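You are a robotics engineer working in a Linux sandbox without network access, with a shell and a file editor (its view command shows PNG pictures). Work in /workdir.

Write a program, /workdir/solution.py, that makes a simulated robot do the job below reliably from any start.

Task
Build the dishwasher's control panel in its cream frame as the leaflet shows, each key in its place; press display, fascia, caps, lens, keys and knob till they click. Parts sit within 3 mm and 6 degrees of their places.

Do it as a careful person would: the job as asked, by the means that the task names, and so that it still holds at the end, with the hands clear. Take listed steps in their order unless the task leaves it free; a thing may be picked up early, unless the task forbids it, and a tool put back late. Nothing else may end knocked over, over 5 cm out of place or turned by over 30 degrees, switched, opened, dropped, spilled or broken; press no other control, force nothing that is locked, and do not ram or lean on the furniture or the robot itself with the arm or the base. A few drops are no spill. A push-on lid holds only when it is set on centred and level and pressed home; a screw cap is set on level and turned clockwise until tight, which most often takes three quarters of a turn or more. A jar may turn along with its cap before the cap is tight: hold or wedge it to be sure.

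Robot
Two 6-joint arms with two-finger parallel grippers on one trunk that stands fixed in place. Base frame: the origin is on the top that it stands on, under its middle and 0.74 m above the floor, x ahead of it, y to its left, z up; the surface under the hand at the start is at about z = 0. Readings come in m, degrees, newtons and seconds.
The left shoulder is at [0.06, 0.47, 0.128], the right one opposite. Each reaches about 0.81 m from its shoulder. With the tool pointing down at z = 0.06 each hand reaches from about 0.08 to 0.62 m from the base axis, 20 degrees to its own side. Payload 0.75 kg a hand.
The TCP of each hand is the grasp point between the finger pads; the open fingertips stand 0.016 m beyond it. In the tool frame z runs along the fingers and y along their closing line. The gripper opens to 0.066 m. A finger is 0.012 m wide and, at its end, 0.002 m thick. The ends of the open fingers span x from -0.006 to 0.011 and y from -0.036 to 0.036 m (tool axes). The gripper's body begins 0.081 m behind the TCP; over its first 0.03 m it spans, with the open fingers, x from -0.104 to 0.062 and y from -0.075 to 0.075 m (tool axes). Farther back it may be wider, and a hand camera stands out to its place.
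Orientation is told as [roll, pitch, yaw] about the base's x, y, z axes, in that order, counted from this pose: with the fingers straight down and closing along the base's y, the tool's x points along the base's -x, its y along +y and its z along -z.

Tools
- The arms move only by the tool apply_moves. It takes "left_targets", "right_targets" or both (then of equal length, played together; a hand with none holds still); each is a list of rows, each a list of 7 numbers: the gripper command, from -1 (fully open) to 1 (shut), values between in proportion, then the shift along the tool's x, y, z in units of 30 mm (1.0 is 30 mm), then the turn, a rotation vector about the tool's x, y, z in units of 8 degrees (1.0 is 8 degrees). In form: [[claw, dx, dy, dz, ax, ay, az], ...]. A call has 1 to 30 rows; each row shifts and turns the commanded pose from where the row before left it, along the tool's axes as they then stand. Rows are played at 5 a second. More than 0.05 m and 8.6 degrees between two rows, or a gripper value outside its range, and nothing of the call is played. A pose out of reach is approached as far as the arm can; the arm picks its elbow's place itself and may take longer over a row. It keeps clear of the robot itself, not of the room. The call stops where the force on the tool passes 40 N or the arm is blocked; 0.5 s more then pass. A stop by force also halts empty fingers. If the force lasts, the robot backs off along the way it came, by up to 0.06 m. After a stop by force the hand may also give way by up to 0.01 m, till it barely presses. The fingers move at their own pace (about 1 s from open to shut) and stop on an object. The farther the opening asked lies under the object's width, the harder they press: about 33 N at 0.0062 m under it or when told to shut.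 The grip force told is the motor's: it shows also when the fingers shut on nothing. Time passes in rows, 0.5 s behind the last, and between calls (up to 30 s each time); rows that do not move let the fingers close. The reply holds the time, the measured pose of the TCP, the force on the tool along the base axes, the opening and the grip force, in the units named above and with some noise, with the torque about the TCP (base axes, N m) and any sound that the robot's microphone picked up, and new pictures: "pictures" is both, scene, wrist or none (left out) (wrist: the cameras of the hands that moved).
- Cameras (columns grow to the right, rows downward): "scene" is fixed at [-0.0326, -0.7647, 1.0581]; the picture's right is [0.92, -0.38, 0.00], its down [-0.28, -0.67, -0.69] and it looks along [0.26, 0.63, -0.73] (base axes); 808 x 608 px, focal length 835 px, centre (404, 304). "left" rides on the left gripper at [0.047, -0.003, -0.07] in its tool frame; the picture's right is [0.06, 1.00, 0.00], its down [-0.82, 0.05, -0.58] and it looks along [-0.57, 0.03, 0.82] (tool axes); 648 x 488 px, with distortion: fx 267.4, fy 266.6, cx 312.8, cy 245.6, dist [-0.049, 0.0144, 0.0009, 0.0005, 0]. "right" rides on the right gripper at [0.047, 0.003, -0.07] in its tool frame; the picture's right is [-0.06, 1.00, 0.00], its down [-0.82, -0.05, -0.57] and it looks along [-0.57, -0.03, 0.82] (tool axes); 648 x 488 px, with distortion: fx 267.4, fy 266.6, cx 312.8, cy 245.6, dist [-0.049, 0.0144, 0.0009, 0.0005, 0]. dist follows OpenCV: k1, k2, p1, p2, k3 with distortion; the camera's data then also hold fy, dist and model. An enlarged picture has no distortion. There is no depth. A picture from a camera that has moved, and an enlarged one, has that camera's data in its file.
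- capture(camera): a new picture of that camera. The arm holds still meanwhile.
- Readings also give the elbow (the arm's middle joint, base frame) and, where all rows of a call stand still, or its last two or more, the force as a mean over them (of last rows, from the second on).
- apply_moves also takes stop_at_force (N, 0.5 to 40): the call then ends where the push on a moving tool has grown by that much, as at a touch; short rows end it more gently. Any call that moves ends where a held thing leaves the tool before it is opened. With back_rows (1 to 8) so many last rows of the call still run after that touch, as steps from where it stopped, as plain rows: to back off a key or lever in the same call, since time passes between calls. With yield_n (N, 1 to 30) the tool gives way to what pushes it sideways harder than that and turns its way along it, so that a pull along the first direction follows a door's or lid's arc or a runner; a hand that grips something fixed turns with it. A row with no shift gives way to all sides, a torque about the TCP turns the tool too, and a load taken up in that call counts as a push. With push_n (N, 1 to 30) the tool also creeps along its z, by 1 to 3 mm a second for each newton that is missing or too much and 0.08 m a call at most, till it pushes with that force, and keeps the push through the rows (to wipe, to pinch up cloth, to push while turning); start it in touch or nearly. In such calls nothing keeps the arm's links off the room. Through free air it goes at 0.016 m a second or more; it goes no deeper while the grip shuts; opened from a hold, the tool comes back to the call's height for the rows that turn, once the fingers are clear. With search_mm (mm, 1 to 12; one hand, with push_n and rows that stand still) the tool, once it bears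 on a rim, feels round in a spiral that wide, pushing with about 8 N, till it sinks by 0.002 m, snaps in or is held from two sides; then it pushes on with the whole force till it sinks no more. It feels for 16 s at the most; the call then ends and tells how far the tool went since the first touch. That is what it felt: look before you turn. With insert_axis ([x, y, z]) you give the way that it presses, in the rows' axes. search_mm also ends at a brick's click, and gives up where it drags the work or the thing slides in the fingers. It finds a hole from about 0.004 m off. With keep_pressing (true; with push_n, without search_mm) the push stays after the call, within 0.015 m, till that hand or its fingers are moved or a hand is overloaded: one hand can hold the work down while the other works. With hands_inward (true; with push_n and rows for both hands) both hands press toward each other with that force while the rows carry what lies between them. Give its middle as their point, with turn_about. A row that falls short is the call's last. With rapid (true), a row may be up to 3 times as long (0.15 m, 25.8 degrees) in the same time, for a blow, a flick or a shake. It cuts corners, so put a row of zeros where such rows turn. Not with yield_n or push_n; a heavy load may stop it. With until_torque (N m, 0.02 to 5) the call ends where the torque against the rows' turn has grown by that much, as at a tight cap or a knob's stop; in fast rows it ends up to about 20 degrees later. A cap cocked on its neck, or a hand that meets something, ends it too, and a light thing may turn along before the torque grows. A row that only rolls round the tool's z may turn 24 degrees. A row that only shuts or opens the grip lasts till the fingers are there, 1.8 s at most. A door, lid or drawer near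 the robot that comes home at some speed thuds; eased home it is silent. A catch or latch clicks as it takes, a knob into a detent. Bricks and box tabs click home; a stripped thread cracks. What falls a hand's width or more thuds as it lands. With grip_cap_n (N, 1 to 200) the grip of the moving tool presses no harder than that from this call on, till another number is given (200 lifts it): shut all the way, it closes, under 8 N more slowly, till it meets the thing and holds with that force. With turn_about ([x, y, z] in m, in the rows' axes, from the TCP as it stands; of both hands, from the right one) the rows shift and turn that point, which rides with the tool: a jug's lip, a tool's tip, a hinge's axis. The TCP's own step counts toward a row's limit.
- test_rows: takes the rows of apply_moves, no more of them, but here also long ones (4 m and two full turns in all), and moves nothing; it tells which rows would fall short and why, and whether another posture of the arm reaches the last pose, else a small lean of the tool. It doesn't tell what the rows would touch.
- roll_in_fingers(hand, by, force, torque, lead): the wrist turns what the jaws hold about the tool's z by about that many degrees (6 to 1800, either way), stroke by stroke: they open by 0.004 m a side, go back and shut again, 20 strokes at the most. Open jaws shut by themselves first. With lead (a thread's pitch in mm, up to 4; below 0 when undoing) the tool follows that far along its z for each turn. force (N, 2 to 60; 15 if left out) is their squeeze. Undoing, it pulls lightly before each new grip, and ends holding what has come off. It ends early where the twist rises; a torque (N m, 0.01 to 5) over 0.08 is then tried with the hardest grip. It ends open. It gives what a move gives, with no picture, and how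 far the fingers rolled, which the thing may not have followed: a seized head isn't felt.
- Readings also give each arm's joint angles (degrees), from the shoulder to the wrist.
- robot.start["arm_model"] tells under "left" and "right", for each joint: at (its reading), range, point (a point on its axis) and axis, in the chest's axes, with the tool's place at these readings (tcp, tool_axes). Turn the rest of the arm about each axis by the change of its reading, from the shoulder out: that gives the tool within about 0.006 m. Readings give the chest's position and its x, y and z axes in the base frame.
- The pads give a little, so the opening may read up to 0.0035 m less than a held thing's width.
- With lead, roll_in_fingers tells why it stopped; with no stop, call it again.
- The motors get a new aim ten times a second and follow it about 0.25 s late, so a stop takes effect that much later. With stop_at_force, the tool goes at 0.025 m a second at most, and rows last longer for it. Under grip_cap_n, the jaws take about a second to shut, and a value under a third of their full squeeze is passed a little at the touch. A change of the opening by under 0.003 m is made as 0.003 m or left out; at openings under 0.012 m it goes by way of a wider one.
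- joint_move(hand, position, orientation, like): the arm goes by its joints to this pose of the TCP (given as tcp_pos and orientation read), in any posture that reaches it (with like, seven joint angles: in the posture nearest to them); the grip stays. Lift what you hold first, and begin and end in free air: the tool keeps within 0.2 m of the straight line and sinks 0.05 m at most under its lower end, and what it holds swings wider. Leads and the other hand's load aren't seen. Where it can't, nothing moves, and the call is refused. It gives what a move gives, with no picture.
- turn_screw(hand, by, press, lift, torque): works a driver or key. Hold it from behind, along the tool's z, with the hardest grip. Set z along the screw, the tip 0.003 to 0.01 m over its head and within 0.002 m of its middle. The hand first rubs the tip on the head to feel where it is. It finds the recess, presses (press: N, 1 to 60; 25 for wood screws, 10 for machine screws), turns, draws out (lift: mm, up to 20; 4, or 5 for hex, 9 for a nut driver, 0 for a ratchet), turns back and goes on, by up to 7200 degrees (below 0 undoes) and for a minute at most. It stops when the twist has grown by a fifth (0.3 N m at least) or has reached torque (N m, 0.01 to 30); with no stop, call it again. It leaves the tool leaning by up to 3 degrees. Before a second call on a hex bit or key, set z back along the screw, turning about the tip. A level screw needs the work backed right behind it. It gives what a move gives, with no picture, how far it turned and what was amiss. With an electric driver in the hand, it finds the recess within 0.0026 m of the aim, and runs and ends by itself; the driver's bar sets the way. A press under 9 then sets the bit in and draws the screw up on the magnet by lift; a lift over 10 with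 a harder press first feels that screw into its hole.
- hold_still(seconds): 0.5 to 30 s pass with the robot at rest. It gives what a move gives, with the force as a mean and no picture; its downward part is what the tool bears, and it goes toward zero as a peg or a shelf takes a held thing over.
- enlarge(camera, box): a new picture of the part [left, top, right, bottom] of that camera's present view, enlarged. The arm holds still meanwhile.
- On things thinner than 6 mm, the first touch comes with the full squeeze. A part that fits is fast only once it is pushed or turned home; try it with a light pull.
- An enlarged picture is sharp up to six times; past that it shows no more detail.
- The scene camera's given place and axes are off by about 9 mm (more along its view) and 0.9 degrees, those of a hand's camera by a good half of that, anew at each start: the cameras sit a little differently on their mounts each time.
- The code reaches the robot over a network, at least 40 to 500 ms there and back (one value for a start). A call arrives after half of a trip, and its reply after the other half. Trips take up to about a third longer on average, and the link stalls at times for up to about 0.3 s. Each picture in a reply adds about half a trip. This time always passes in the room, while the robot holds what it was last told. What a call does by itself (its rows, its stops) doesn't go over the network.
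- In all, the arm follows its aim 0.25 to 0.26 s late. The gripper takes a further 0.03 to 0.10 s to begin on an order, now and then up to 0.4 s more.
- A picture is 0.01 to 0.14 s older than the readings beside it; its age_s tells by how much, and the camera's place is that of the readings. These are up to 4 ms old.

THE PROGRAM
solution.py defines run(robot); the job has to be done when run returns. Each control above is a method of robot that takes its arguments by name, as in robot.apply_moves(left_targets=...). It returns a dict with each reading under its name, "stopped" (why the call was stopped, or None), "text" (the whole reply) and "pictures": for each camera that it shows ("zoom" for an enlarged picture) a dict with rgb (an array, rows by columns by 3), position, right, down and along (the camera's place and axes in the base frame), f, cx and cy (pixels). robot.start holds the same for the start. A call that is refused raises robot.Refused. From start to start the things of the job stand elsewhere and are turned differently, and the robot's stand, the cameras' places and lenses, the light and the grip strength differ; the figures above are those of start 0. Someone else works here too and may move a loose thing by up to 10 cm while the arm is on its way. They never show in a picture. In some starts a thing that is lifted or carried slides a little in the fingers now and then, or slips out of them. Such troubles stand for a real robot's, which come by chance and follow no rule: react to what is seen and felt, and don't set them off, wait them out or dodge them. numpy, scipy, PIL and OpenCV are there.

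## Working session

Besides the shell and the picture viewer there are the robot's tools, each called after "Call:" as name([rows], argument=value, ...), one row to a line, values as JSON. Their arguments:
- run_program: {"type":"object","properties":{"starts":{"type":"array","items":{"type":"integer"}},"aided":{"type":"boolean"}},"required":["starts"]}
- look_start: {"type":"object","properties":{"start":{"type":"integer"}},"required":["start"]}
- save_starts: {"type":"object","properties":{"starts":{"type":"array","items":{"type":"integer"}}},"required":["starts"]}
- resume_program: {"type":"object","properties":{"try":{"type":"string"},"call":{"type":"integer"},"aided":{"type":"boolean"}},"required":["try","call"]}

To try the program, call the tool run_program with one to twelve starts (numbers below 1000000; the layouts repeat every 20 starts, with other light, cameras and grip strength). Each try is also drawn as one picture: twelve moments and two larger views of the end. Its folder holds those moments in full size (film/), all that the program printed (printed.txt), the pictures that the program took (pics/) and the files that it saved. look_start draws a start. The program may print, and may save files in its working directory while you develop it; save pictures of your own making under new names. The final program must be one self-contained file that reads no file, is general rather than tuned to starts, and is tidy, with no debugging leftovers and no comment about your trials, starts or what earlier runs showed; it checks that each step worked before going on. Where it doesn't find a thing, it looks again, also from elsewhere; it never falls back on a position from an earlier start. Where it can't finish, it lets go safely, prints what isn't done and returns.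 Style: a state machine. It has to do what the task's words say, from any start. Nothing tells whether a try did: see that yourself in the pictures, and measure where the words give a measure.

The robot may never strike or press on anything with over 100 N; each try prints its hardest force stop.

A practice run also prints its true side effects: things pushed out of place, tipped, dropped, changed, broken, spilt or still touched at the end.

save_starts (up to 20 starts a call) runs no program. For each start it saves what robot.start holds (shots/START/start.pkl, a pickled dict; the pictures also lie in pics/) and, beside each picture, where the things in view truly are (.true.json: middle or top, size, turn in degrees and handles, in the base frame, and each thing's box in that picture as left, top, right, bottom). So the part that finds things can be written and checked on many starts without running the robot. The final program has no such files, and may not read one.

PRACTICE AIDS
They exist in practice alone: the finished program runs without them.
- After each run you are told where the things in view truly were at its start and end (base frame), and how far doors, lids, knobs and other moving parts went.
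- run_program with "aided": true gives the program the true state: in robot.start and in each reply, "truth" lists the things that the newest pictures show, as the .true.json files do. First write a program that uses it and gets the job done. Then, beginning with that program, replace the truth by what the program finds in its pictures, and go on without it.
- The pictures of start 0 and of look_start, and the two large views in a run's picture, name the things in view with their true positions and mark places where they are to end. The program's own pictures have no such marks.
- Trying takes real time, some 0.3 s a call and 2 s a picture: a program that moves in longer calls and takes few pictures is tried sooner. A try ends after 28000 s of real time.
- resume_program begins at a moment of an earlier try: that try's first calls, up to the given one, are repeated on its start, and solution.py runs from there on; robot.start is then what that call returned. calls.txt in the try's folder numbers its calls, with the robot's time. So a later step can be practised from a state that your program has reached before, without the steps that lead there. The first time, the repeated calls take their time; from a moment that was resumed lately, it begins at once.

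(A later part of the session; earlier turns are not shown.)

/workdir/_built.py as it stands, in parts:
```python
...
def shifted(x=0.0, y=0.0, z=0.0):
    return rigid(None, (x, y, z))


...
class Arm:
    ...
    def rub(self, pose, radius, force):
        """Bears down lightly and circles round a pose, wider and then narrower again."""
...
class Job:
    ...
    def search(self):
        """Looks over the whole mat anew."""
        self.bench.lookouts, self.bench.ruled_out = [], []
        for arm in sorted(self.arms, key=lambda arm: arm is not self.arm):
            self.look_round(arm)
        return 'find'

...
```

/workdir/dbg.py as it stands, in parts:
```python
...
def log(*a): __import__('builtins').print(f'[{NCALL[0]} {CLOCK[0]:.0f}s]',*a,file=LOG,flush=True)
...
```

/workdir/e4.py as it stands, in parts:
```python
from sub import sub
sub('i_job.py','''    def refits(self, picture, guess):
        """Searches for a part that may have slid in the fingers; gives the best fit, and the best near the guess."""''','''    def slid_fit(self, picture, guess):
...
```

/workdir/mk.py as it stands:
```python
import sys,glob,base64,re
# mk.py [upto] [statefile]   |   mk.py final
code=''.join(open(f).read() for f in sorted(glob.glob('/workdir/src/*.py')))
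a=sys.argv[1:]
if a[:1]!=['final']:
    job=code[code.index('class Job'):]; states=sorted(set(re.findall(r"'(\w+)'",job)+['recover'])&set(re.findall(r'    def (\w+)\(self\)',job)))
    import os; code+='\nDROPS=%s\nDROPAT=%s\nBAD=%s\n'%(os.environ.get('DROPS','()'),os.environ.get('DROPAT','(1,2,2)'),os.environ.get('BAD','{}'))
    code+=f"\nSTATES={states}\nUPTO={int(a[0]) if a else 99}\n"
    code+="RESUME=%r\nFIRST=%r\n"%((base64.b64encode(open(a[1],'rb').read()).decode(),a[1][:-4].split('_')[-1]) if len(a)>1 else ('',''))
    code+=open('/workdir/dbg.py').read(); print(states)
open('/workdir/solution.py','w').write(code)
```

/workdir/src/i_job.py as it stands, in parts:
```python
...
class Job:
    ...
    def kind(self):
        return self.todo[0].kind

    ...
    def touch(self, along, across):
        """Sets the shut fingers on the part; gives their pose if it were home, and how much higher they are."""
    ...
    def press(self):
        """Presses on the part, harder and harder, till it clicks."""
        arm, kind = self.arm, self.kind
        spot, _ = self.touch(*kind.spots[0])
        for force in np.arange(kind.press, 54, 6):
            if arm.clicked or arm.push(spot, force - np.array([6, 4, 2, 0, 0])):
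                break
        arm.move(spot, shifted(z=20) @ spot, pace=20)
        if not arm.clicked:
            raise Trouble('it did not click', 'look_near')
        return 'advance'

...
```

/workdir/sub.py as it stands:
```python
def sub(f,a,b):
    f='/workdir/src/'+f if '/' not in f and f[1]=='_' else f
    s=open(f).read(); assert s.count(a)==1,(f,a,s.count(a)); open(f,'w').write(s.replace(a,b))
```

```bash
cd /workdir && awk '/FIND lens/,/FIND On/' runs/027_start203/log.txt | grep -v 'play' | cut -c1-170 | head -50; echo; awk '/BRING dial/,/INSERT dial/' runs/027_start203/log.txt | grep -v play| cut -c1-150; echo;  awk '/BRING light/,/INSERT light/' runs/027_start211/log.txt | grep -v play| cut -c1-150
```

```text
[261 463s] FIND lens right
[261 463s] APPROACH lens right
[265 478s]    LOST [-300.  203.    5.] yaw 0 tilt 0
[265 478s]    fit part p265 n=217 share=1.00 moved [-0.02 -0.12 -0.07 -0.01 -0.08  0.18] strain 0.2
[265 478s]    fit part p265 n=217 share=1.00 moved [ 0.05 -0.15 -0.07 -0.01 -0.07 -2.39] strain 0.8
[265 478s]    fit part p265 n=217 share=1.00 moved [-0.08 -0.88 -0.07 -0.01 -0.08  2.76] strain 1.0
[265 478s]    colour 1.00 0.00
[265 478s] GRASP lens left
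[267 481s]    MAT seen -0.1 felt 1.1 [-1.3  0.6  9.5]
[270 486s] BRING lens left
[271 489s]    SAYS stopped in row 13 (left hand): the held thing left the tool; 
[271 489s] PRINT lens: stopped in row 13 (left hand): the held thing left the tool
[271 489s] RECOVER lens left
[271 489s] LOOK_NEAR lens left
[274 493s]    LOST [-139.  123.   13.] yaw 2 tilt 0
[278 497s]    fit built p277 n=70 share=1.00 moved [-0.01 -0.27  0.42 -0.    0.16 -0.03] strain 0.4
[278 497s]    colour 1.00 0.00
[278 497s]    colour 1.00 0.00
[278 497s]    colour 1.00 0.00
[278 497s]    colour 1.00 0.00
[278 497s]    colour 0.00 0.00
[278 497s]    colour 0.97 0.00
[278 497s]    colour 0.07 0.03
[278 497s]    colour 0.00 0.00
[278 497s]    colour 0.06 0.03
[278 497s]    colour 0.00 0.01
[278 497s]    HUNT (array([-138.27,  122.26,   13.31]), 'yaw 2 tilt 1') 3s
[278 497s] APPROACH lens left
[280 506s]    fit part p280 n=217 share=0.87 moved [-0.46 -0.29  0.45 -1.2  -0.87 -0.04] strain 0.6
[280 506s]    fit part p280 n=217 share=0.87 moved [-0.48 -0.27  0.45 -1.21 -0.84 -2.62] strain 1.1
[280 506s]    fit part p280 n=217 share=0.87 moved [-0.45 -0.32  0.45 -1.19 -0.9   2.53] strain 1.0
[280 506s]    colour 1.00 0.00
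[280 506s] GRASP lens left
[283 510s] BRING lens left
[285 514s]    TRUE -1.0 60.0 foot 22.0 top 33.0 yaw -0.0 tilt 1
[286 514s]    TRUE -1.0 60.0 foot 22.0 top 33.0 yaw -0.0 tilt 1
[286 514s]    fit part p286 n=177 share=0.84 moved [ 0.03 -0.09  0.24 -0.26 -0.16  0.09] strain 0.3
[286 514s]    fit part p286 n=177 share=1.00 moved [ 1.12 -0.08 -0.57 -0.2   0.51  0.1 ] strain 0.4
[286 514s]    fit part p286 n=177 share=1.00 moved [ 1.12 -0.08 -0.57 -0.2   0.51  0.1 ] strain 0.4
[286 514s]    fit part p286 n=177 share=1.00 moved [ 1.12 -0.08 -0.57 -0.2   0.51  0.1 ] strain 0.4
[286 514s]    fit part p286 n=177 share=1.00 moved [ 1.12 -0.08 -0.57 -0.2   0.51  0.1 ] strain 0.4
[286 514s]    fit part p286 n=186 share=0.69 moved [ 2.38 -0.04 -1.31 -0.1   1.87  0.15] strain 0.8
[286 514s]    fit part p286 n=177 share=1.00 moved [ 1.12 -0.08 -0.57 -0.2   0.51  0.1 ] strain 0.4
[286 514s]    fit part p286 n=177 share=1.00 moved [ 1.12 -0.08 -0.57 -0.2   0.51  0.1 ] strain 0.4
[286 514s]    fit part p286 n=186 share=0.68 moved [ 2.39 -0.04 -1.32 -0.11  1.87  0.15] strain 0.8
[286 514s]    fit part p286 n=177 share=1.00 moved [ 1.12 -0.08 -0.57 -0.2   0.51  0.1 ] strain 0.4
[286 514s]    fit part p286 n=177 share=1.00 moved [ 1.12 -0.08 -0.57 -0.2   0.51  0.1 ] strain 0.4
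[286 514s]    fit part p286 n=186 share=0.69 moved [ 2.38 -0.04 -1.31 -0.1   1.87  0.15] strain 0.8
[286 514s]    fit built p285 n=441 share=0.78 moved [ 0.87 -0.4   0.54  0.05 -0.34  0.2 ] strain 1.0
[286 514s]    EST [-0.22 60.11 23.21 -0.07  1.45 -0.22] held [-0.58 -0.08  0.13 -0.1   0.62  0.1 ]

[525 897s] BRING dial ring right
[527 901s]    TRUE 1.0 64.0 foot 17.8 top 23.8 yaw -0.0 tilt 1
[528 901s]    TRUE 1.0 64.0 foot 17.8 top 23.8 yaw -0.0 tilt 1
[528 901s]    fit part p528 n=214 share=0.78 moved [ 0.09 -0.05 -0.82  0.03 -0.38  0.  ] strain 1.6
[528 901s]    fit part p528 n=214 share=0.78 moved [-0.05 -0.05 -1.1   0.08 -0.33  0.  ] strain 0.4
[528 901s]    fit part p528 n=214 share=0.78 moved [-0.05 -0.05 -1.1   0.08 -0.33  0.  ] strain 0.4
[528 901s]    fit part p528 n=214 share=0.78 moved [-0.05 -0.05 -1.1   0.08 -0.33  0.  ] strain 0.4
[528 901s]    fit part p528 n=214 share=0.77 moved [-0.05 -0.05 -1.1   0.08 -0.32  0.  ] strain 0.4
[528 901s]    fit part p528 n=214 share=0.77 moved [-0.05 -0.05 -1.11  0.09 -0.32  0.  ] strain 0.4
[528 901s]    fit part p528 n=214 share=0.77 moved [-0.05 -0.05 -1.1   0.08 -0.33  0.  ] strain 0.4
[528 901s]    fit part p528 n=214 share=0.77 moved [-0.05 -0.05 -1.1   0.08 -0.32  0.  ] strain 0.4
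[528 901s]    fit part p528 n=214 share=0.77 moved [-0.05 -0.05 -1.11  0.09 -0.32  0.  ] strain 0.4
[528 901s]    fit part p528 n=214 share=0.77 moved [-0.05 -0.05 -1.1   0.08 -0.33  0.  ] strain 0.4
[528 901s]    fit part p528 n=219 share=0.55 moved [ 1.05 -0.02 -4.82  0.12 -8.81 -0.  ] strain 2.7
[528 901s]    fit part p528 n=219 share=0.54 moved [ 1.06 -0.02 -4.81  0.14 -8.84 -0.  ] strain 2.7
[528 901s]    fit built p527 n=682 share=0.93 moved [-0.86  0.33  0.47 -0.05  0.17 -0.02] strain 2.3
[528 901s]    EST [ 0.98 63.25 17.3   0.3  -0.9   0.16] held [ 0.36 -0.06 -0.5  -0.26 -0.38  0.  ]
[529 904s] ALIGN dial ring right
[530 904s]    TRUE 1.0 1.0 foot 34.8 top 40.8 yaw -0.0 tilt 0
[531 904s]    TRUE 1.0 1.0 foot 34.8 top 40.8 yaw -0.0 tilt 0
[531 904s]    fit part p531 n=215 share=0.81 moved [-0.1  -0.01 -0.07 -0.01 -0.02  0.  ] strain 0.4
[531 904s]    fit part p531 n=216 share=0.99 moved [ 0.78  0.01  0.95  0.07  0.5  -0.  ] strain 0.4
[531 904s]    fit part p531 n=216 share=0.99 moved [ 0.78  0.01  0.95  0.07  0.5  -0.  ] strain 0.4
[531 904s]    fit part p531 n=216 share=0.99 moved [ 0.78  0.01  0.95  0.07  0.5  -0.  ] strain 0.4
[531 904s]    fit part p531 n=216 share=0.99 moved [ 0.78  0.01  0.95  0.07  0.5  -0.  ] strain 0.4
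[531 904s]    fit part p531 n=216 share=0.99 moved [ 0.78  0.01  0.95  0.07  0.5  -0.  ] strain 0.4
[531 904s]    fit part p531 n=215 share=0.82 moved [-0.14 -0.01 -0.15 -0.03 -0.04  0.  ] strain 0.1
[531 904s]    fit part p531 n=215 share=0.82 moved [-0.14 -0.01 -0.15 -0.03 -0.04  0.  ] strain 0.1
[531 904s]    fit part p531 n=215 share=0.82 moved [-0.14 -0.01 -0.15 -0.03 -0.04  0.  ] strain 0.1
[531 904s]    fit part p531 n=218 share=0.52 moved [ 1.61 -0.1  -2.77  1.11 -9.64  0.  ] strain 2.8
[531 904s]    fit part p531 n=218 share=0.61 moved [ 1.15 -0.18 -2.55  0.97 -7.48  0.01] strain 2.3
[531 904s]    fit part p531 n=218 share=0.58 moved [ 1.35  0.   -3.32  1.25 -9.18 -0.  ] strain 2.8
[531 904s]    fit built p530 n=756 share=0.85 moved [ 0.72 -0.13 -0.44 -0.   -0.11  0.02] strain 1.8
[531 904s]    EST [-0.16  0.85 33.87  0.23  0.11  0.2 ] held [ 0.25 -0.06 -0.56 -0.28 -0.4   0.  ]
[533 907s]    TRUE 0.0 1.0 foot 10.8 top 17.8 yaw -1.0 tilt 1
[534 907s]    TRUE 0.0 1.0 foot 10.8 top 17.8 yaw -1.0 tilt 1
[534 907s]    fit part p534 n=214 share=0.79 moved [ 0.06  0.03 -0.    0.04 -0.17 -0.  ] strain 0.6
[534 907s]    fit part p534 n=216 share=1.00 moved [0.97 0.02 1.09 0.12 0.21 0.  ] strain 0.4
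[534 907s]    fit part p534 n=216 share=1.00 moved [0.97 0.02 1.09 0.12 0.21 0.  ] strain 0.4
[534 907s]    fit part p534 n=216 share=1.00 moved [0.97 0.02 1.09 0.12 0.21 0.  ] strain 0.4
[534 907s]    fit part p534 n=216 share=1.00 moved [0.97 0.02 1.09 0.12 0.21 0.  ] strain 0.4
[534 907s]    fit part p534 n=216 share=1.00 moved [0.97 0.02 1.09 0.12 0.21 0.  ] strain 0.4
[534 907s]    fit part p534 n=216 share=1.00 moved [0.97 0.02 1.09 0.11 0.21 0.  ] strain 0.4
[534 907s]    fit part p534 n=216 share=1.00 moved [0.97 0.02 1.09 0.12 0.21 0.  ] strain 0.4
[534 907s]    fit part p534 n=215 share=1.00 moved [0.96 0.02 1.08 0.1  0.23 0.  ] strain 0.4
[534 907s]    fit part p534 n=216 share=1.00 moved [0.97 0.02 1.09 0.12 0.21 0.  ] strain 0.4
[534 907s]    fit part p534 n=216 share=0.55 moved [  2.31   0.04  -1.59   0.2  -10.82   0.  ] strain 2.8
[534 907s]    fit part p534 n=218 share=0.57 moved [  2.55   0.03  -2.05   0.12 -12.21   0.  ] strain 3.2
[534 907s] PRINT dial ring: it may have slid in the fingers
[534 907s] BRING dial ring right
[536 910s]    TRUE 2.0 63.0 foot 31.8 top 37.8 yaw -0.0 tilt 0
[537 910s]    TRUE 2.0 63.0 foot 31.8 top 37.8 yaw -0.0 tilt 0
[537 910s]    fit part p537 n=214 share=0.77 moved [ 0.   -0.02 -0.11 -0.18 -0.07  0.  ] strain 0.2
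[537 910s]    fit part p537 n=216 share=0.98 moved [ 0.93 -0.    1.02 -0.02  0.41 -0.  ] strain 0.4
[537 910s]    fit part p537 n=214 share=0.77 moved [ 0.01 -0.02 -0.11 -0.16 -0.09  0.  ] strain 0.2
[537 910s]    fit part p537 n=214 share=0.77 moved [ 0.01 -0.02 -0.11 -0.16 -0.09  0.  ] strain 0.2
[537 910s]    fit part p537 n=214 share=0.77 moved [ 0.01 -0.02 -0.11 -0.16 -0.09  0.  ] strain 0.2
[537 910s]    fit part p537 n=214 share=0.77 moved [ 0.01 -0.02 -0.11 -0.16 -0.09  0.  ] strain 0.2
[537 910s]    fit part p537 n=214 share=0.77 moved [ 0.01 -0.02 -0.11 -0.16 -0.09  0.  ] strain 0.2
[537 910s]    fit part p537 n=214 share=0.77 moved [ 0.01 -0.02 -0.11 -0.16 -0.09  0.  ] strain 0.2
[537 910s]    fit part p537 n=214 share=0.77 moved [ 0.01 -0.02 -0.11 -0.16 -0.09  0.  ] strain 0.2
[537 910s]    fit part p537 n=218 share=0.58 moved [ 1.03  0.04 -3.98  0.17 -8.4   0.  ] strain 2.5
[537 910s]    fit part p537 n=214 share=0.77 moved [ 0.01 -0.02 -0.1  -0.17 -0.1   0.  ] strain 0.2
[537 910s]    fit part p537 n=218 share=0.56 moved [ 1.03  0.04 -3.97  0.16 -8.41  0.  ] strain 2.5
[537 910s]    fit built p536 n=629 share=0.93 moved [-0.43 -0.29  0.23 -0.08  0.05 -0.01] strain 1.2
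[537 910s]    EST [ 2.76 62.74 32.48 -0.14  0.15 -0.18] held [ 1.18 -0.06  0.46 -0.3   0.   -0.  ]
[538 913s] ALIGN dial ring right
[539 913s]    TRUE -2.0 0.0 foot 29.8 top 35.8 yaw 1.0 tilt 0
[540 913s]    TRUE -2.0 0.0 foot 29.8 top 35.8 yaw -0.0 tilt 0
[540 913s]    fit part p540 n=216 share=1.00 moved [-0.03  0.01  0.03  0.06  0.02 -0.  ] strain 0.3
[540 913s]    fit built p539 n=704 share=0.92 moved [ 0.77  0.21  0.16 -0.01 -0.07  0.01] strain 1.6
[540 913s]    EST [-2.08 -0.52 29.58  0.25  0.15  0.6 ] held [ 1.15 -0.05  0.49 -0.23  0.02 -0.  ]
[542 916s]    TRUE 1.0 0.0 foot 11.8 top 17.8 yaw -0.0 tilt 0
[543 916s]    TRUE 1.0 0.0 foot 10.8 top 17.8 yaw -0.0 tilt 0
[543 916s]    fit part p543 n=216 share=1.00 moved [ 0.04  0.01  0.02  0.03 -0.1  -0.  ] strain 0.4
[543 916s]    fit built p542 n=753 share=0.85 moved [-0.41  0.09 -0.36  0.01 -0.05  0.01] strain 1.1
[543 916s]    EST [ 1.11 -0.05 11.54  0.06 -0.17 -0.22] held [ 1.19 -0.04  0.51 -0.2  -0.08 -0.  ]
[544 918s] INSERT dial ring right

[93 167s] BRING light guide left
[95 171s]    TRUE -1.0 50.0 foot 23.5 top 36.5 yaw -0.0 tilt 1
[95 171s]    fit part p95 n=112 share=1.00 moved [ 0.07 -0.01 -0.33  0.01  0.21  0.24] strain 0.9
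[95 171s]    fit part p95 n=112 share=1.00 moved [ 0.07 -0.01 -0.13  0.03  0.61  0.26] strain 0.4
[95 171s]    fit part p95 n=112 share=1.00 moved [ 0.07 -0.01 -0.13  0.02  0.61  0.26] strain 0.4
[95 171s]    fit part p95 n=112 share=0.95 moved [-1.47 -0.04  0.72  0.04 -0.33  0.23] strain 0.5
[95 171s]    fit part p95 n=112 share=1.00 moved [ 0.07 -0.01 -0.13  0.03  0.61  0.26] strain 0.4
[95 171s]    fit part p95 n=136 share=0.76 moved [ 7.12  0.1  -3.04 -0.03  5.95  0.42] strain 2.2
[95 171s]    fit part p95 n=112 share=1.00 moved [ 0.07 -0.01 -0.13  0.02  0.61  0.26] strain 0.4
[95 171s]    fit part p95 n=112 share=1.00 moved [ 0.07 -0.01 -0.13  0.02  0.61  0.26] strain 0.4
[95 171s]    fit part p95 n=112 share=1.00 moved [ 0.07 -0.01 -0.13  0.02  0.61  0.26] strain 0.4
[95 171s]    fit part p95 n=112 share=1.00 moved [ 0.07 -0.01 -0.13  0.02  0.61  0.26] strain 0.4
[95 171s]    fit part p95 n=112 share=1.00 moved [ 0.07 -0.01 -0.13  0.02  0.61  0.26] strain 0.4
[95 171s]    fit part p95 n=112 share=1.00 moved [ 0.07 -0.01 -0.13  0.02  0.61  0.26] strain 0.4
[95 171s]    fit built p95 n=412 share=0.95 moved [-0.89 -0.14  0.   -0.07 -0.02  0.03] strain 1.7
[95 171s]    EST [-0.04 50.63 25.46  0.07  0.81  0.29] held [-0.77 -0.01 -1.   -0.26 -0.03  0.24]
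[96 174s] ALIGN light guide left
[97 174s]    TRUE -1.0 2.0 foot 24.5 top 35.5 yaw -0.0 tilt 0
[97 174s]    fit part p97 n=112 share=0.95 moved [-0.46 -0.02  0.3   0.02  0.02 -0.03] strain 1.7
[97 174s]    fit built p97 n=644 share=0.92 moved [ 0.41  0.28  0.18 -0.09  0.03 -0.02] strain 1.1
[97 174s]    EST [-0.25  2.66 24.9   0.24  0.27 -0.03] held [-1.23 -0.03 -0.7  -0.24 -0.01  0.21]
[99 176s]    TRUE -1.0 -2.0 foot 10.5 top 21.5 yaw -0.0 tilt 0
[99 176s]    fit part p99 n=112 share=0.82 moved [-0.53 -0.04  0.17  0.06  0.05 -0.01] strain 1.7
[99 176s]    fit part p99 n=113 share=0.96 moved [-0.67 -0.22  2.16  0.15  2.56  0.13] strain 1.1
[99 176s]    fit part p99 n=113 share=0.96 moved [-0.67 -0.22  2.17  0.15  2.56  0.13] strain 1.1
[99 176s]    fit part p99 n=113 share=0.96 moved [-0.67 -0.22  2.16  0.15  2.56  0.13] strain 1.1
[99 176s]    fit part p99 n=113 share=0.96 moved [-0.67 -0.22  2.16  0.15  2.56  0.13] strain 1.1
[99 176s]    fit part p99 n=111 share=0.89 moved [-2.09 -0.25  2.99  0.16  1.78  0.1 ] strain 1.2
[99 176s]    fit part p99 n=113 share=0.96 moved [-0.67 -0.22  2.16  0.15  2.56  0.13] strain 1.1
[99 176s]    fit part p99 n=135 share=0.70 moved [ 4.66 -0.18  0.63  0.13  7.35  0.29] strain 2.1
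[99 176s]    fit part p99 n=113 share=0.96 moved [-0.67 -0.22  2.17  0.15  2.56  0.13] strain 1.1
[99 176s]    fit part p99 n=113 share=0.96 moved [-0.67 -0.22  2.16  0.15  2.56  0.13] strain 1.1
[99 176s]    fit part p99 n=113 share=0.96 moved [-0.67 -0.22  2.16  0.15  2.56  0.13] strain 1.1
[99 176s]    fit part p99 n=112 share=0.95 moved [ 0.26 -0.21  1.64  0.14  3.07  0.13] strain 1.0
[99 176s] PRINT light guide: it may have slid in the fingers
[99 176s] BRING light guide left
[101 178s]    TRUE -1.0 51.0 foot 26.5 top 38.5 yaw -0.0 tilt 0
[101 178s]    fit part p101 n=112 share=1.00 moved [ 0.46  0.02 -0.19  0.05  0.22 -0.01] strain 0.3
[101 178s]    fit part p101 n=112 share=0.91 moved [-1.1  -0.01  0.78  0.01 -0.54 -0.03] strain 0.4
[101 178s]    fit part p101 n=137 share=0.73 moved [ 6.38  0.1  -2.9  -0.01  4.38  0.13] strain 1.8
[101 178s]    fit part p101 n=112 share=1.00 moved [ 0.45  0.02 -0.09  0.02  0.37 -0.  ] strain 0.1
[101 178s]    fit part p101 n=112 share=1.00 moved [ 0.45  0.02 -0.09  0.02  0.37 -0.  ] strain 0.1
[101 178s]    fit part p101 n=112 share=1.00 moved [ 0.45  0.02 -0.09  0.02  0.37 -0.  ] strain 0.1
[101 178s]    fit part p101 n=112 share=1.00 moved [ 0.45  0.02 -0.09  0.02  0.37 -0.  ] strain 0.1
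[101 178s]    fit part p101 n=112 share=1.00 moved [ 0.45  0.02 -0.09  0.02  0.37 -0.  ] strain 0.1
[101 178s]    fit part p101 n=112 share=1.00 moved [ 0.45  0.02 -0.09  0.02  0.37 -0.  ] strain 0.1
[101 178s]    fit part p101 n=112 share=1.00 moved [ 0.45  0.02 -0.09  0.02  0.37 -0.  ] strain 0.1
[101 178s]    fit part p101 n=112 share=1.00 moved [ 0.45  0.02 -0.09  0.02  0.37 -0.  ] strain 0.1
[101 178s]    fit part p101 n=112 share=1.00 moved [ 0.45  0.02 -0.09  0.02  0.37 -0.  ] strain 0.1
[101 178s]    fit built p101 n=424 share=0.94 moved [-0.06  0.05 -0.27 -0.   -0.02  0.05] strain 0.6
[101 178s]    EST [ 0.27 51.02 28.09 -0.04  0.02 -0.13] held [-0.77 -0.   -0.89 -0.19  0.21  0.2 ]
[102 181s] ALIGN light guide left
[103 181s]    TRUE 0.0 0.0 foot 25.5 top 37.5 yaw -0.0 tilt 0
[103 181s]    fit part p103 n=112 share=0.95 moved [-0.17  0.06 -0.12 -0.06 -0.33 -0.15] strain 1.1
[103 181s]    fit built p103 n=670 share=0.92 moved [-0.08 -0.15  0.24 -0.11 -0.   -0.03] strain 0.7
[103 181s]    EST [ 1.07  0.12 26.32  0.13 -0.21 -0.19] held [-0.94  0.05 -1.01 -0.25 -0.12  0.05]
[105 183s]    TRUE -4.0 -2.0 foot 9.5 top 20.5 yaw -0.0 tilt 0
[105 183s]    fit part p105 n=112 share=0.82 moved [ 0.11 -0.05  0.11  0.05  0.09  0.07] strain 0.7
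[105 183s]    fit part p105 n=113 share=0.82 moved [ 0.1  -0.12  0.53  0.05  0.61  0.1 ] strain 0.3
[105 183s]    fit part p105 n=113 share=0.82 moved [ 0.1  -0.12  0.53  0.06  0.61  0.1 ] strain 0.3
[105 183s]    fit part p105 n=113 share=0.82 moved [ 0.1  -0.12  0.53  0.06  0.61  0.1 ] strain 0.3
[105 183s]    fit part p105 n=113 share=0.82 moved [ 0.1  -0.12  0.53  0.05  0.61  0.1 ] strain 0.3
[105 183s]    fit part p105 n=113 share=0.82 moved [ 0.1  -0.12  0.53  0.05  0.61  0.1 ] strain 0.3
[105 183s]    fit part p105 n=113 share=0.73 moved [-1.77 -0.17  1.57  0.06 -0.51  0.04] strain 0.7
[105 183s]    fit part p105 n=112 share=0.75 moved [-1.74 -0.18  1.65  0.06 -0.36  0.05] strain 0.7
[105 183s]    fit part p105 n=113 share=0.82 moved [ 0.1  -0.12  0.53  0.05  0.61  0.1 ] strain 0.3
[105 183s]    fit part p105 n=113 share=0.82 moved [ 0.1  -0.12  0.53  0.05  0.61  0.1 ] strain 0.3
[105 183s]    fit part p105 n=113 share=0.82 moved [ 0.1  -0.12  0.53  0.05  0.61  0.1 ] strain 0.3
[105 183s]    fit part p105 n=113 share=0.74 moved [-1.76 -0.17  1.58  0.06 -0.48  0.04] strain 0.7
[105 183s]    fit built p105 n=709 share=0.91 moved [ 0.11  0.02  0.12 -0.14 -0.02 -0.01] strain 0.6
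[105 183s]    EST [-2.87 -1.32  9.95  0.38  0.15  0.19] held [-0.84 -0.   -0.9  -0.2  -0.03  0.12]
[106 184s] INSERT light guide left
```

```bash
cd /workdir && awk '/FIND lens/,/FIND On/' runs/027_start211/log.txt | sed -n '91,200p' | grep -v "fit part\|colour" | cut -c1-170 | head -70
```

```text
[299 490s]    FELT 3.8
[300 492s]    play 5  [ 5.92 -0.18  4.75  0.08 -0.41  0.02] F [-2.1  6.  18.4] open 0
[301 494s]    play 5  [ 5.88 -0.24  4.65 -0.02 -0.3   0.1 ] F [-1.6  3.8 21.4] open 0
[302 495s]    play 5  [ 5.8  -0.28  4.68 -0.12 -0.31  0.08] F [-2.3  5.6 29.1] open 0
[303 497s]    play 5  [ 5.71 -0.32  4.6  -0.21 -0.31  0.06] F [-1.   2.6 35.4] open 0
[304 498s]    SAYS stopped in row 4 (left hand): the force on the tool passed its limit at 40 N ; 
[304 498s]    play 5  [ 5.31  0.26  5.4  -0.22 -0.31  0.15] F [ 1.  -1.6  2.6] open 0
[305 500s]    play 7  [ 4.55 -1.48 16.2  -0.13  0.39 -0.11] F [ 1.2 -2.8  0.3] open 0
[305 500s] PRINT lens: it did not click
[305 500s] LOOK_NEAR lens left
[308 503s]    LOST [19.  2. 33.] yaw 1 tilt 6
[312 508s]    fit built p311 n=602 share=0.97 moved [ 0.14  0.4   0.07 -0.    0.01 -0.02] strain 0.8
[312 508s]    HUNT (array([19.86,  1.82, 33.88]), 'yaw 0 tilt 5') 4s
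[312 508s] APPROACH lens left
[314 520s]    MISS 11 [  1.81  -1.94 -10.7 ]
[315 520s] GRASP lens right
[319 526s] BRING lens right
[321 529s]    TRUE 0.0 61.0 foot 26.0 top 35.0 yaw -0.0 tilt 0
[322 529s]    TRUE 0.0 61.0 foot 26.0 top 35.0 yaw -0.0 tilt 0
[322 529s]    fit built p321 n=496 share=0.84 moved [-0.07 -0.73 -0.58 -0.27  0.36  0.31] strain 1.2
[322 529s]    EST [ 0.28 61.   26.67  0.23  0.   -0.3 ] held [-0.35  0.02  0.3   0.05  0.18 -0.08]
[323 532s] ALIGN lens right
[324 532s]    TRUE -1.0 -1.0 foot 22.0 top 31.0 yaw -0.0 tilt 0
[325 532s]    TRUE -1.0 -1.0 foot 22.0 top 31.0 yaw -0.0 tilt 0
[325 532s]    fit built p324 n=509 share=0.99 moved [ 0.04  0.49  0.54  0.18 -0.03  0.12] strain 1.5
[325 532s]    EST [-0.73 -0.93 22.54 -0.15 -0.1   0.04] held [-0.32  0.02  0.43  0.01  0.2  -0.08]
[326 534s]    play 5  [ 1.61  1.73 12.78 -0.03  0.09 -0.14] F [-0.3 -1.6 -0.8] open 29
[327 534s]    TRUE 1.0 2.0 foot 12.0 top 21.0 yaw -0.0 tilt 0
[328 534s]    TRUE 1.0 2.0 foot 12.0 top 21.0 yaw -0.0 tilt 0
[328 534s]    fit built p327 n=508 share=0.99 moved [ 0.08 -0.01  0.21  0.13 -0.   -0.07] strain 0.8
[328 534s]    EST [ 1.52  1.86 12.61 -0.13  0.09 -0.06] held [-0.32  0.02  0.48  0.05  0.2  -0.07]
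[329 535s]    play 4  [-0.14 -0.42  9.22  0.14 -0.11 -0.05] F [-1.3  0.2 -0.2] open 29
[329 535s] INSERT lens right
[330 537s]    play 7  [-0.56 -0.47  3.32 -0.03  0.39 -0.04] F [0.5 0.3 5.5] open 29
[331 538s]    play 1  [-0.76 -0.37  3.42 -0.03  0.39 -0.04] F [-0.4 -1.1  1.3] open 29
[332 539s]    play 2  [-1.07 -1.41  3.81 -0.13  0.4  -0.05] F [-1.2 -1.9 -0.4] open 35
[333 541s]    play 5  [-0.95 -1.62 12.41 -0.47  0.21 -0.01] F [ 0.3  1.8 -1.1] open 35
[333 541s] CHECK lens right
[335 542s]    TRUE 0.0 0.0 foot 1.0 top 10.0 yaw -0.0 tilt 0
[336 542s]    TRUE 0.0 0.0 foot 1.0 top 10.0 yaw -0.0 tilt 0
[336 542s]    fit built p335 n=645 share=0.95 moved [-0.65  0.69 -0.14  0.07  0.   -0.17] strain 2.2
[336 542s] PRESS lens right
[337 544s]    play 4  [ 1.35 -0.38 17.6   0.04 -0.01 -0.22] F [1.2 2.7 1.3] open 0
[338 546s]    play 4  [ 0.71 -0.1   7.89  0.04 -0.01  0.09] F [-2.2 -3.3 -1.4] open 0
[339 547s]    play 5  [-0.62 -0.34  2.17  0.03 -0.11  0.1 ] F [-1.8 -3.5  3.1] open 0
[340 548s]    play 3  [-1.21  0.    2.09  0.14  0.09  0.1 ] F [ 0.5  0.8 12. ] open 0
[340 548s]    FELT 2.1
[341 550s]    play 5  [-1.15  0.1   2.    0.14  0.19  0.01] F [ 0.8  0.4 19.7] open 0
[342 552s]    SAYS heard: snap
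[342 552s]    play 5  [-0.63 -0.14  0.79  0.05  0.19  0.  ] F [ 0.2 -0.7 24.3] open 0
[343 554s]    play 7  [-1.6  -0.27 14.95 -0.17 -0.1  -0.03] F [2.2 6.5 0.5] open 0
[343 554s] ADVANCE lens right
[343 554s] FIND On/Off key right
```

```bash
cd /workdir && cat > t39.py <<'E'
import glob,re,collections,sys
import numpy as np
D=collections.defaultdict(list)
for f in sorted(sum((glob.glob(f'runs/{a}_*/log.txt') for a in sys.argv[1:]),[])):
    st=None; cur=None; true=None
    for l in open(f):
        m=re.match(r'\[\d+ \d+s\] ([A-Z_]+) (.*) (left|right)',l)
        if m:
            if cur: D[cur[0]].append((cur[1],m.group(1)=='ADVANCE',cur[2],f[5:16].replace('start',''))); cur=None
            st=m.group(1),m.group(2)
        m=re.search(r'TRUE (.*)',l)
        if m: true=m.group(1)
        m=re.search(r'FELT ([-\d.]+)',l)
        if m and st[0]=='PRESS': cur=(st[1].split()[-1],float(m.group(1)),true)
for k,v in D.items():
    ok=[a[0] for a in v if a[1]]
    print(k,len(ok),'ok pct',np.percentile(ok,[0,10,50,90,100]))
    for a in sorted(v)[::-1][:3]+[a for a in v if not a[1]]: print('    ',a)
E
python3 t39.py 021 024 025 027
```

```text
display 28 ok pct [0.8 1.3 1.6 1.9 2. ]
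     (2.5, False, '6.0 0.0 foot 0.5 top 15.5 yaw -0.0 tilt 5', '021_22')
     (2.3, False, '6.0 1.0 foot 0.5 top 15.5 yaw -0.0 tilt 5', '021_22')
     (2.0, True, '0.0 0.0 foot 1.5 top 12.5 yaw -0.0 tilt 0', '024_30')
     (2.3, False, '6.0 1.0 foot 0.5 top 15.5 yaw -0.0 tilt 5', '021_22')
     (2.5, False, '6.0 0.0 foot 0.5 top 15.5 yaw -0.0 tilt 5', '021_22')
fascia 28 ok pct [0.5  0.74 1.15 1.83 2.2 ]
     (2.2, True, '0.0 0.0 foot 1.5 top 21.5 yaw -0.0 tilt 0', '021_27')
     (2.0, True, '0.0 0.0 foot 1.5 top 21.5 yaw -0.0 tilt 0', '027_20')
     (1.9, True, '0.0 0.0 foot 1.5 top 21.5 yaw -0.0 tilt 0', '025_46')
cap 55 ok pct [1.1  1.44 2.   2.3  2.5 ]
     (2.5, True, '0.0 0.0 foot 1.0 top 18.0 yaw 1.0 tilt 0', '021_25')
     (2.5, True, '0.0 0.0 foot 1.0 top 18.0 yaw -0.0 tilt 0', '027_20')
     (2.4, True, '0.0 0.0 foot 1.0 top 18.0 yaw -0.0 tilt 0', '024_29')
lens 25 ok pct [1.1  1.24 1.6  2.02 2.3 ]
     (3.8, False, '2.0 0.0 foot 1.0 top 16.0 yaw -0.0 tilt 6', '027_21')
     (2.3, True, '0.0 1.0 foot 1.0 top 10.0 yaw -0.0 tilt 0', '027_20')
     (2.1, True, '1.0 -1.0 foot 1.0 top 10.0 yaw -0.0 tilt 0', '024_32')
     (0.6, False, '0.0 0.0 foot 0.0 top 9.0 yaw -0.0 tilt 180', '025_44')
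     (0.2, False, '0.0 0.0 foot 0.0 top 16.0 yaw -0.0 tilt 166', '025_44')
     (1.0, False, '-1.0 50.0 foot -25.0 top -16.0 yaw 8.0 tilt 180', '025_47')
     (3.8, False, '2.0 0.0 foot 1.0 top 16.0 yaw -0.0 tilt 6', '027_21')
key 118 ok pct [-0.4   0.37  1.1   1.73  5.  ]
     (5.0, True, '1.0 0.0 foot 0.0 top 21.0 yaw -0.0 tilt 27', '021_22')
     (2.5, True, '1.0 0.0 foot 1.0 top 15.0 yaw -0.0 tilt 0', '027_20')
     (2.3, True, '0.0 1.0 foot 1.0 top 15.0 yaw -0.0 tilt 0', '025_45')
knob 24 ok pct [-0.2  -0.07  0.45  1.1   1.2 ]
     (1.2, True, '0.0 0.0 foot 1.0 top 19.0 yaw 7.0 tilt 0', '024_29')
     (1.2, True, '0.0 0.0 foot 1.0 top 19.0 yaw -0.0 tilt 0', '024_34')
     (1.1, True, '0.0 1.0 foot 1.0 top 19.0 yaw 1.0 tilt 0', '024_37')
```

```bash
cd /workdir && python3 - <<'E'
from sub import sub
sub('i_job.py','''        spot, _ = self.touch(*kind.spots[0])
''','''        spot, height = self.touch(*kind.spots[0])
        if height > 3:      # it stands on the rim of its hole
            arm.rub(shifted(z=height) @ spot, 3.5, 6)
''')
E
for f in runs/02[1457]_*/log.txt; do echo -n "${f:5:12} ring:"; awk '/FIND dial/,/FIND knob/' $f | grep -o "TRUE.*\|LOST.*\|^[^ ]* [^ ]* [A-Z_]* dial" | sed 's/.*yaw \([-0-9.]*\).*/\1/; s/.*\] \([A-Z]\{3\}\).*/\1/; s/\.0//' | uniq | tr '\n' ' '; echo -n " | knob:"; awk '/FIND knob/,/PARK/' $f | grep -o "TRUE.*\|LOST.*\|^[^ ]* [^ ]* [A-Z_]* knob" | sed 's/.*yaw \([-0-9.]*\).*/\1/; s/.*\] \([A-Z]\{3\}\).*/\1/; s/\.0//' | uniq | tr '\n' ' '; echo; done | grep -E " -?([4-9]|[1-9][0-9]+) " | cut -c1-330
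```

```text
021_start24/ ring:FIN APP 0 GRA BRI -0 ALI -0 INS CHE -0 FEE ADV  | knob:FIN APP 0 GRA BRI 8 ALI 8 INS CHE 9 PRE ADV 
021_start27/ ring:FIN APP 0 GRA BRI -0 ALI -0 INS CHE -0 FEE ADV  | knob:FIN APP 0 GRA BRI 14 ALI 13 INS CHE 13 PRE ADV 
024_start29/ ring:FIN APP 0 GRA BRI 12 ALI 13 12 INS CHE 12 FEE ADV  | knob:FIN APP 0 GRA BRI -0 ALI -0 PRI BRI 6 ALI 7 PRI BRI 6 ALI 7 6 INS CHE 7 PRE ADV 
024_start31/ ring:FIN APP 0 GRA BRI 8 ALI 8 PRI BRI 7 ALI 8 PRI BRI 8 ALI 8 PRI BRI 7 ALI 8 INS CHE 9 FEE ADV  | knob:FIN APP 0 GRA BRI -0 ALI -0 INS CHE 1 PRE ADV 
025_start45/ ring:FIN APP 0 GRA BRI -0 PRI REC CHE -1 PRI LOO -1 FEE PRI LOO 8 APP GRA BRI 8 ALI 8 INS CHE 9 FEE ADV  | knob:FIN APP 0 GRA BRI -0 PRI REC CHE -1 PRI LOO -1 PRE PRI LOO FIN APP PRI LOO FIN PRI LOO APP GRA BRI -4 ALI -3 -4 INS CHE -4 PRE ADV 
```

```bash
cd /workdir && python3 mk.py 14 >/dev/null; python3 mock.py 2 0.08 5 2>&1 | tail -3; python3 mk.py 14 >/dev/null; cp -r src bak/src_028; grep -n "^DROPS\|^BAD" solution.py
```

```text
dial ring: the part is not where it was seen
The panel is built.
layout 2 clock 742 calls 485
1742:DROPS=()
1744:BAD={}
```

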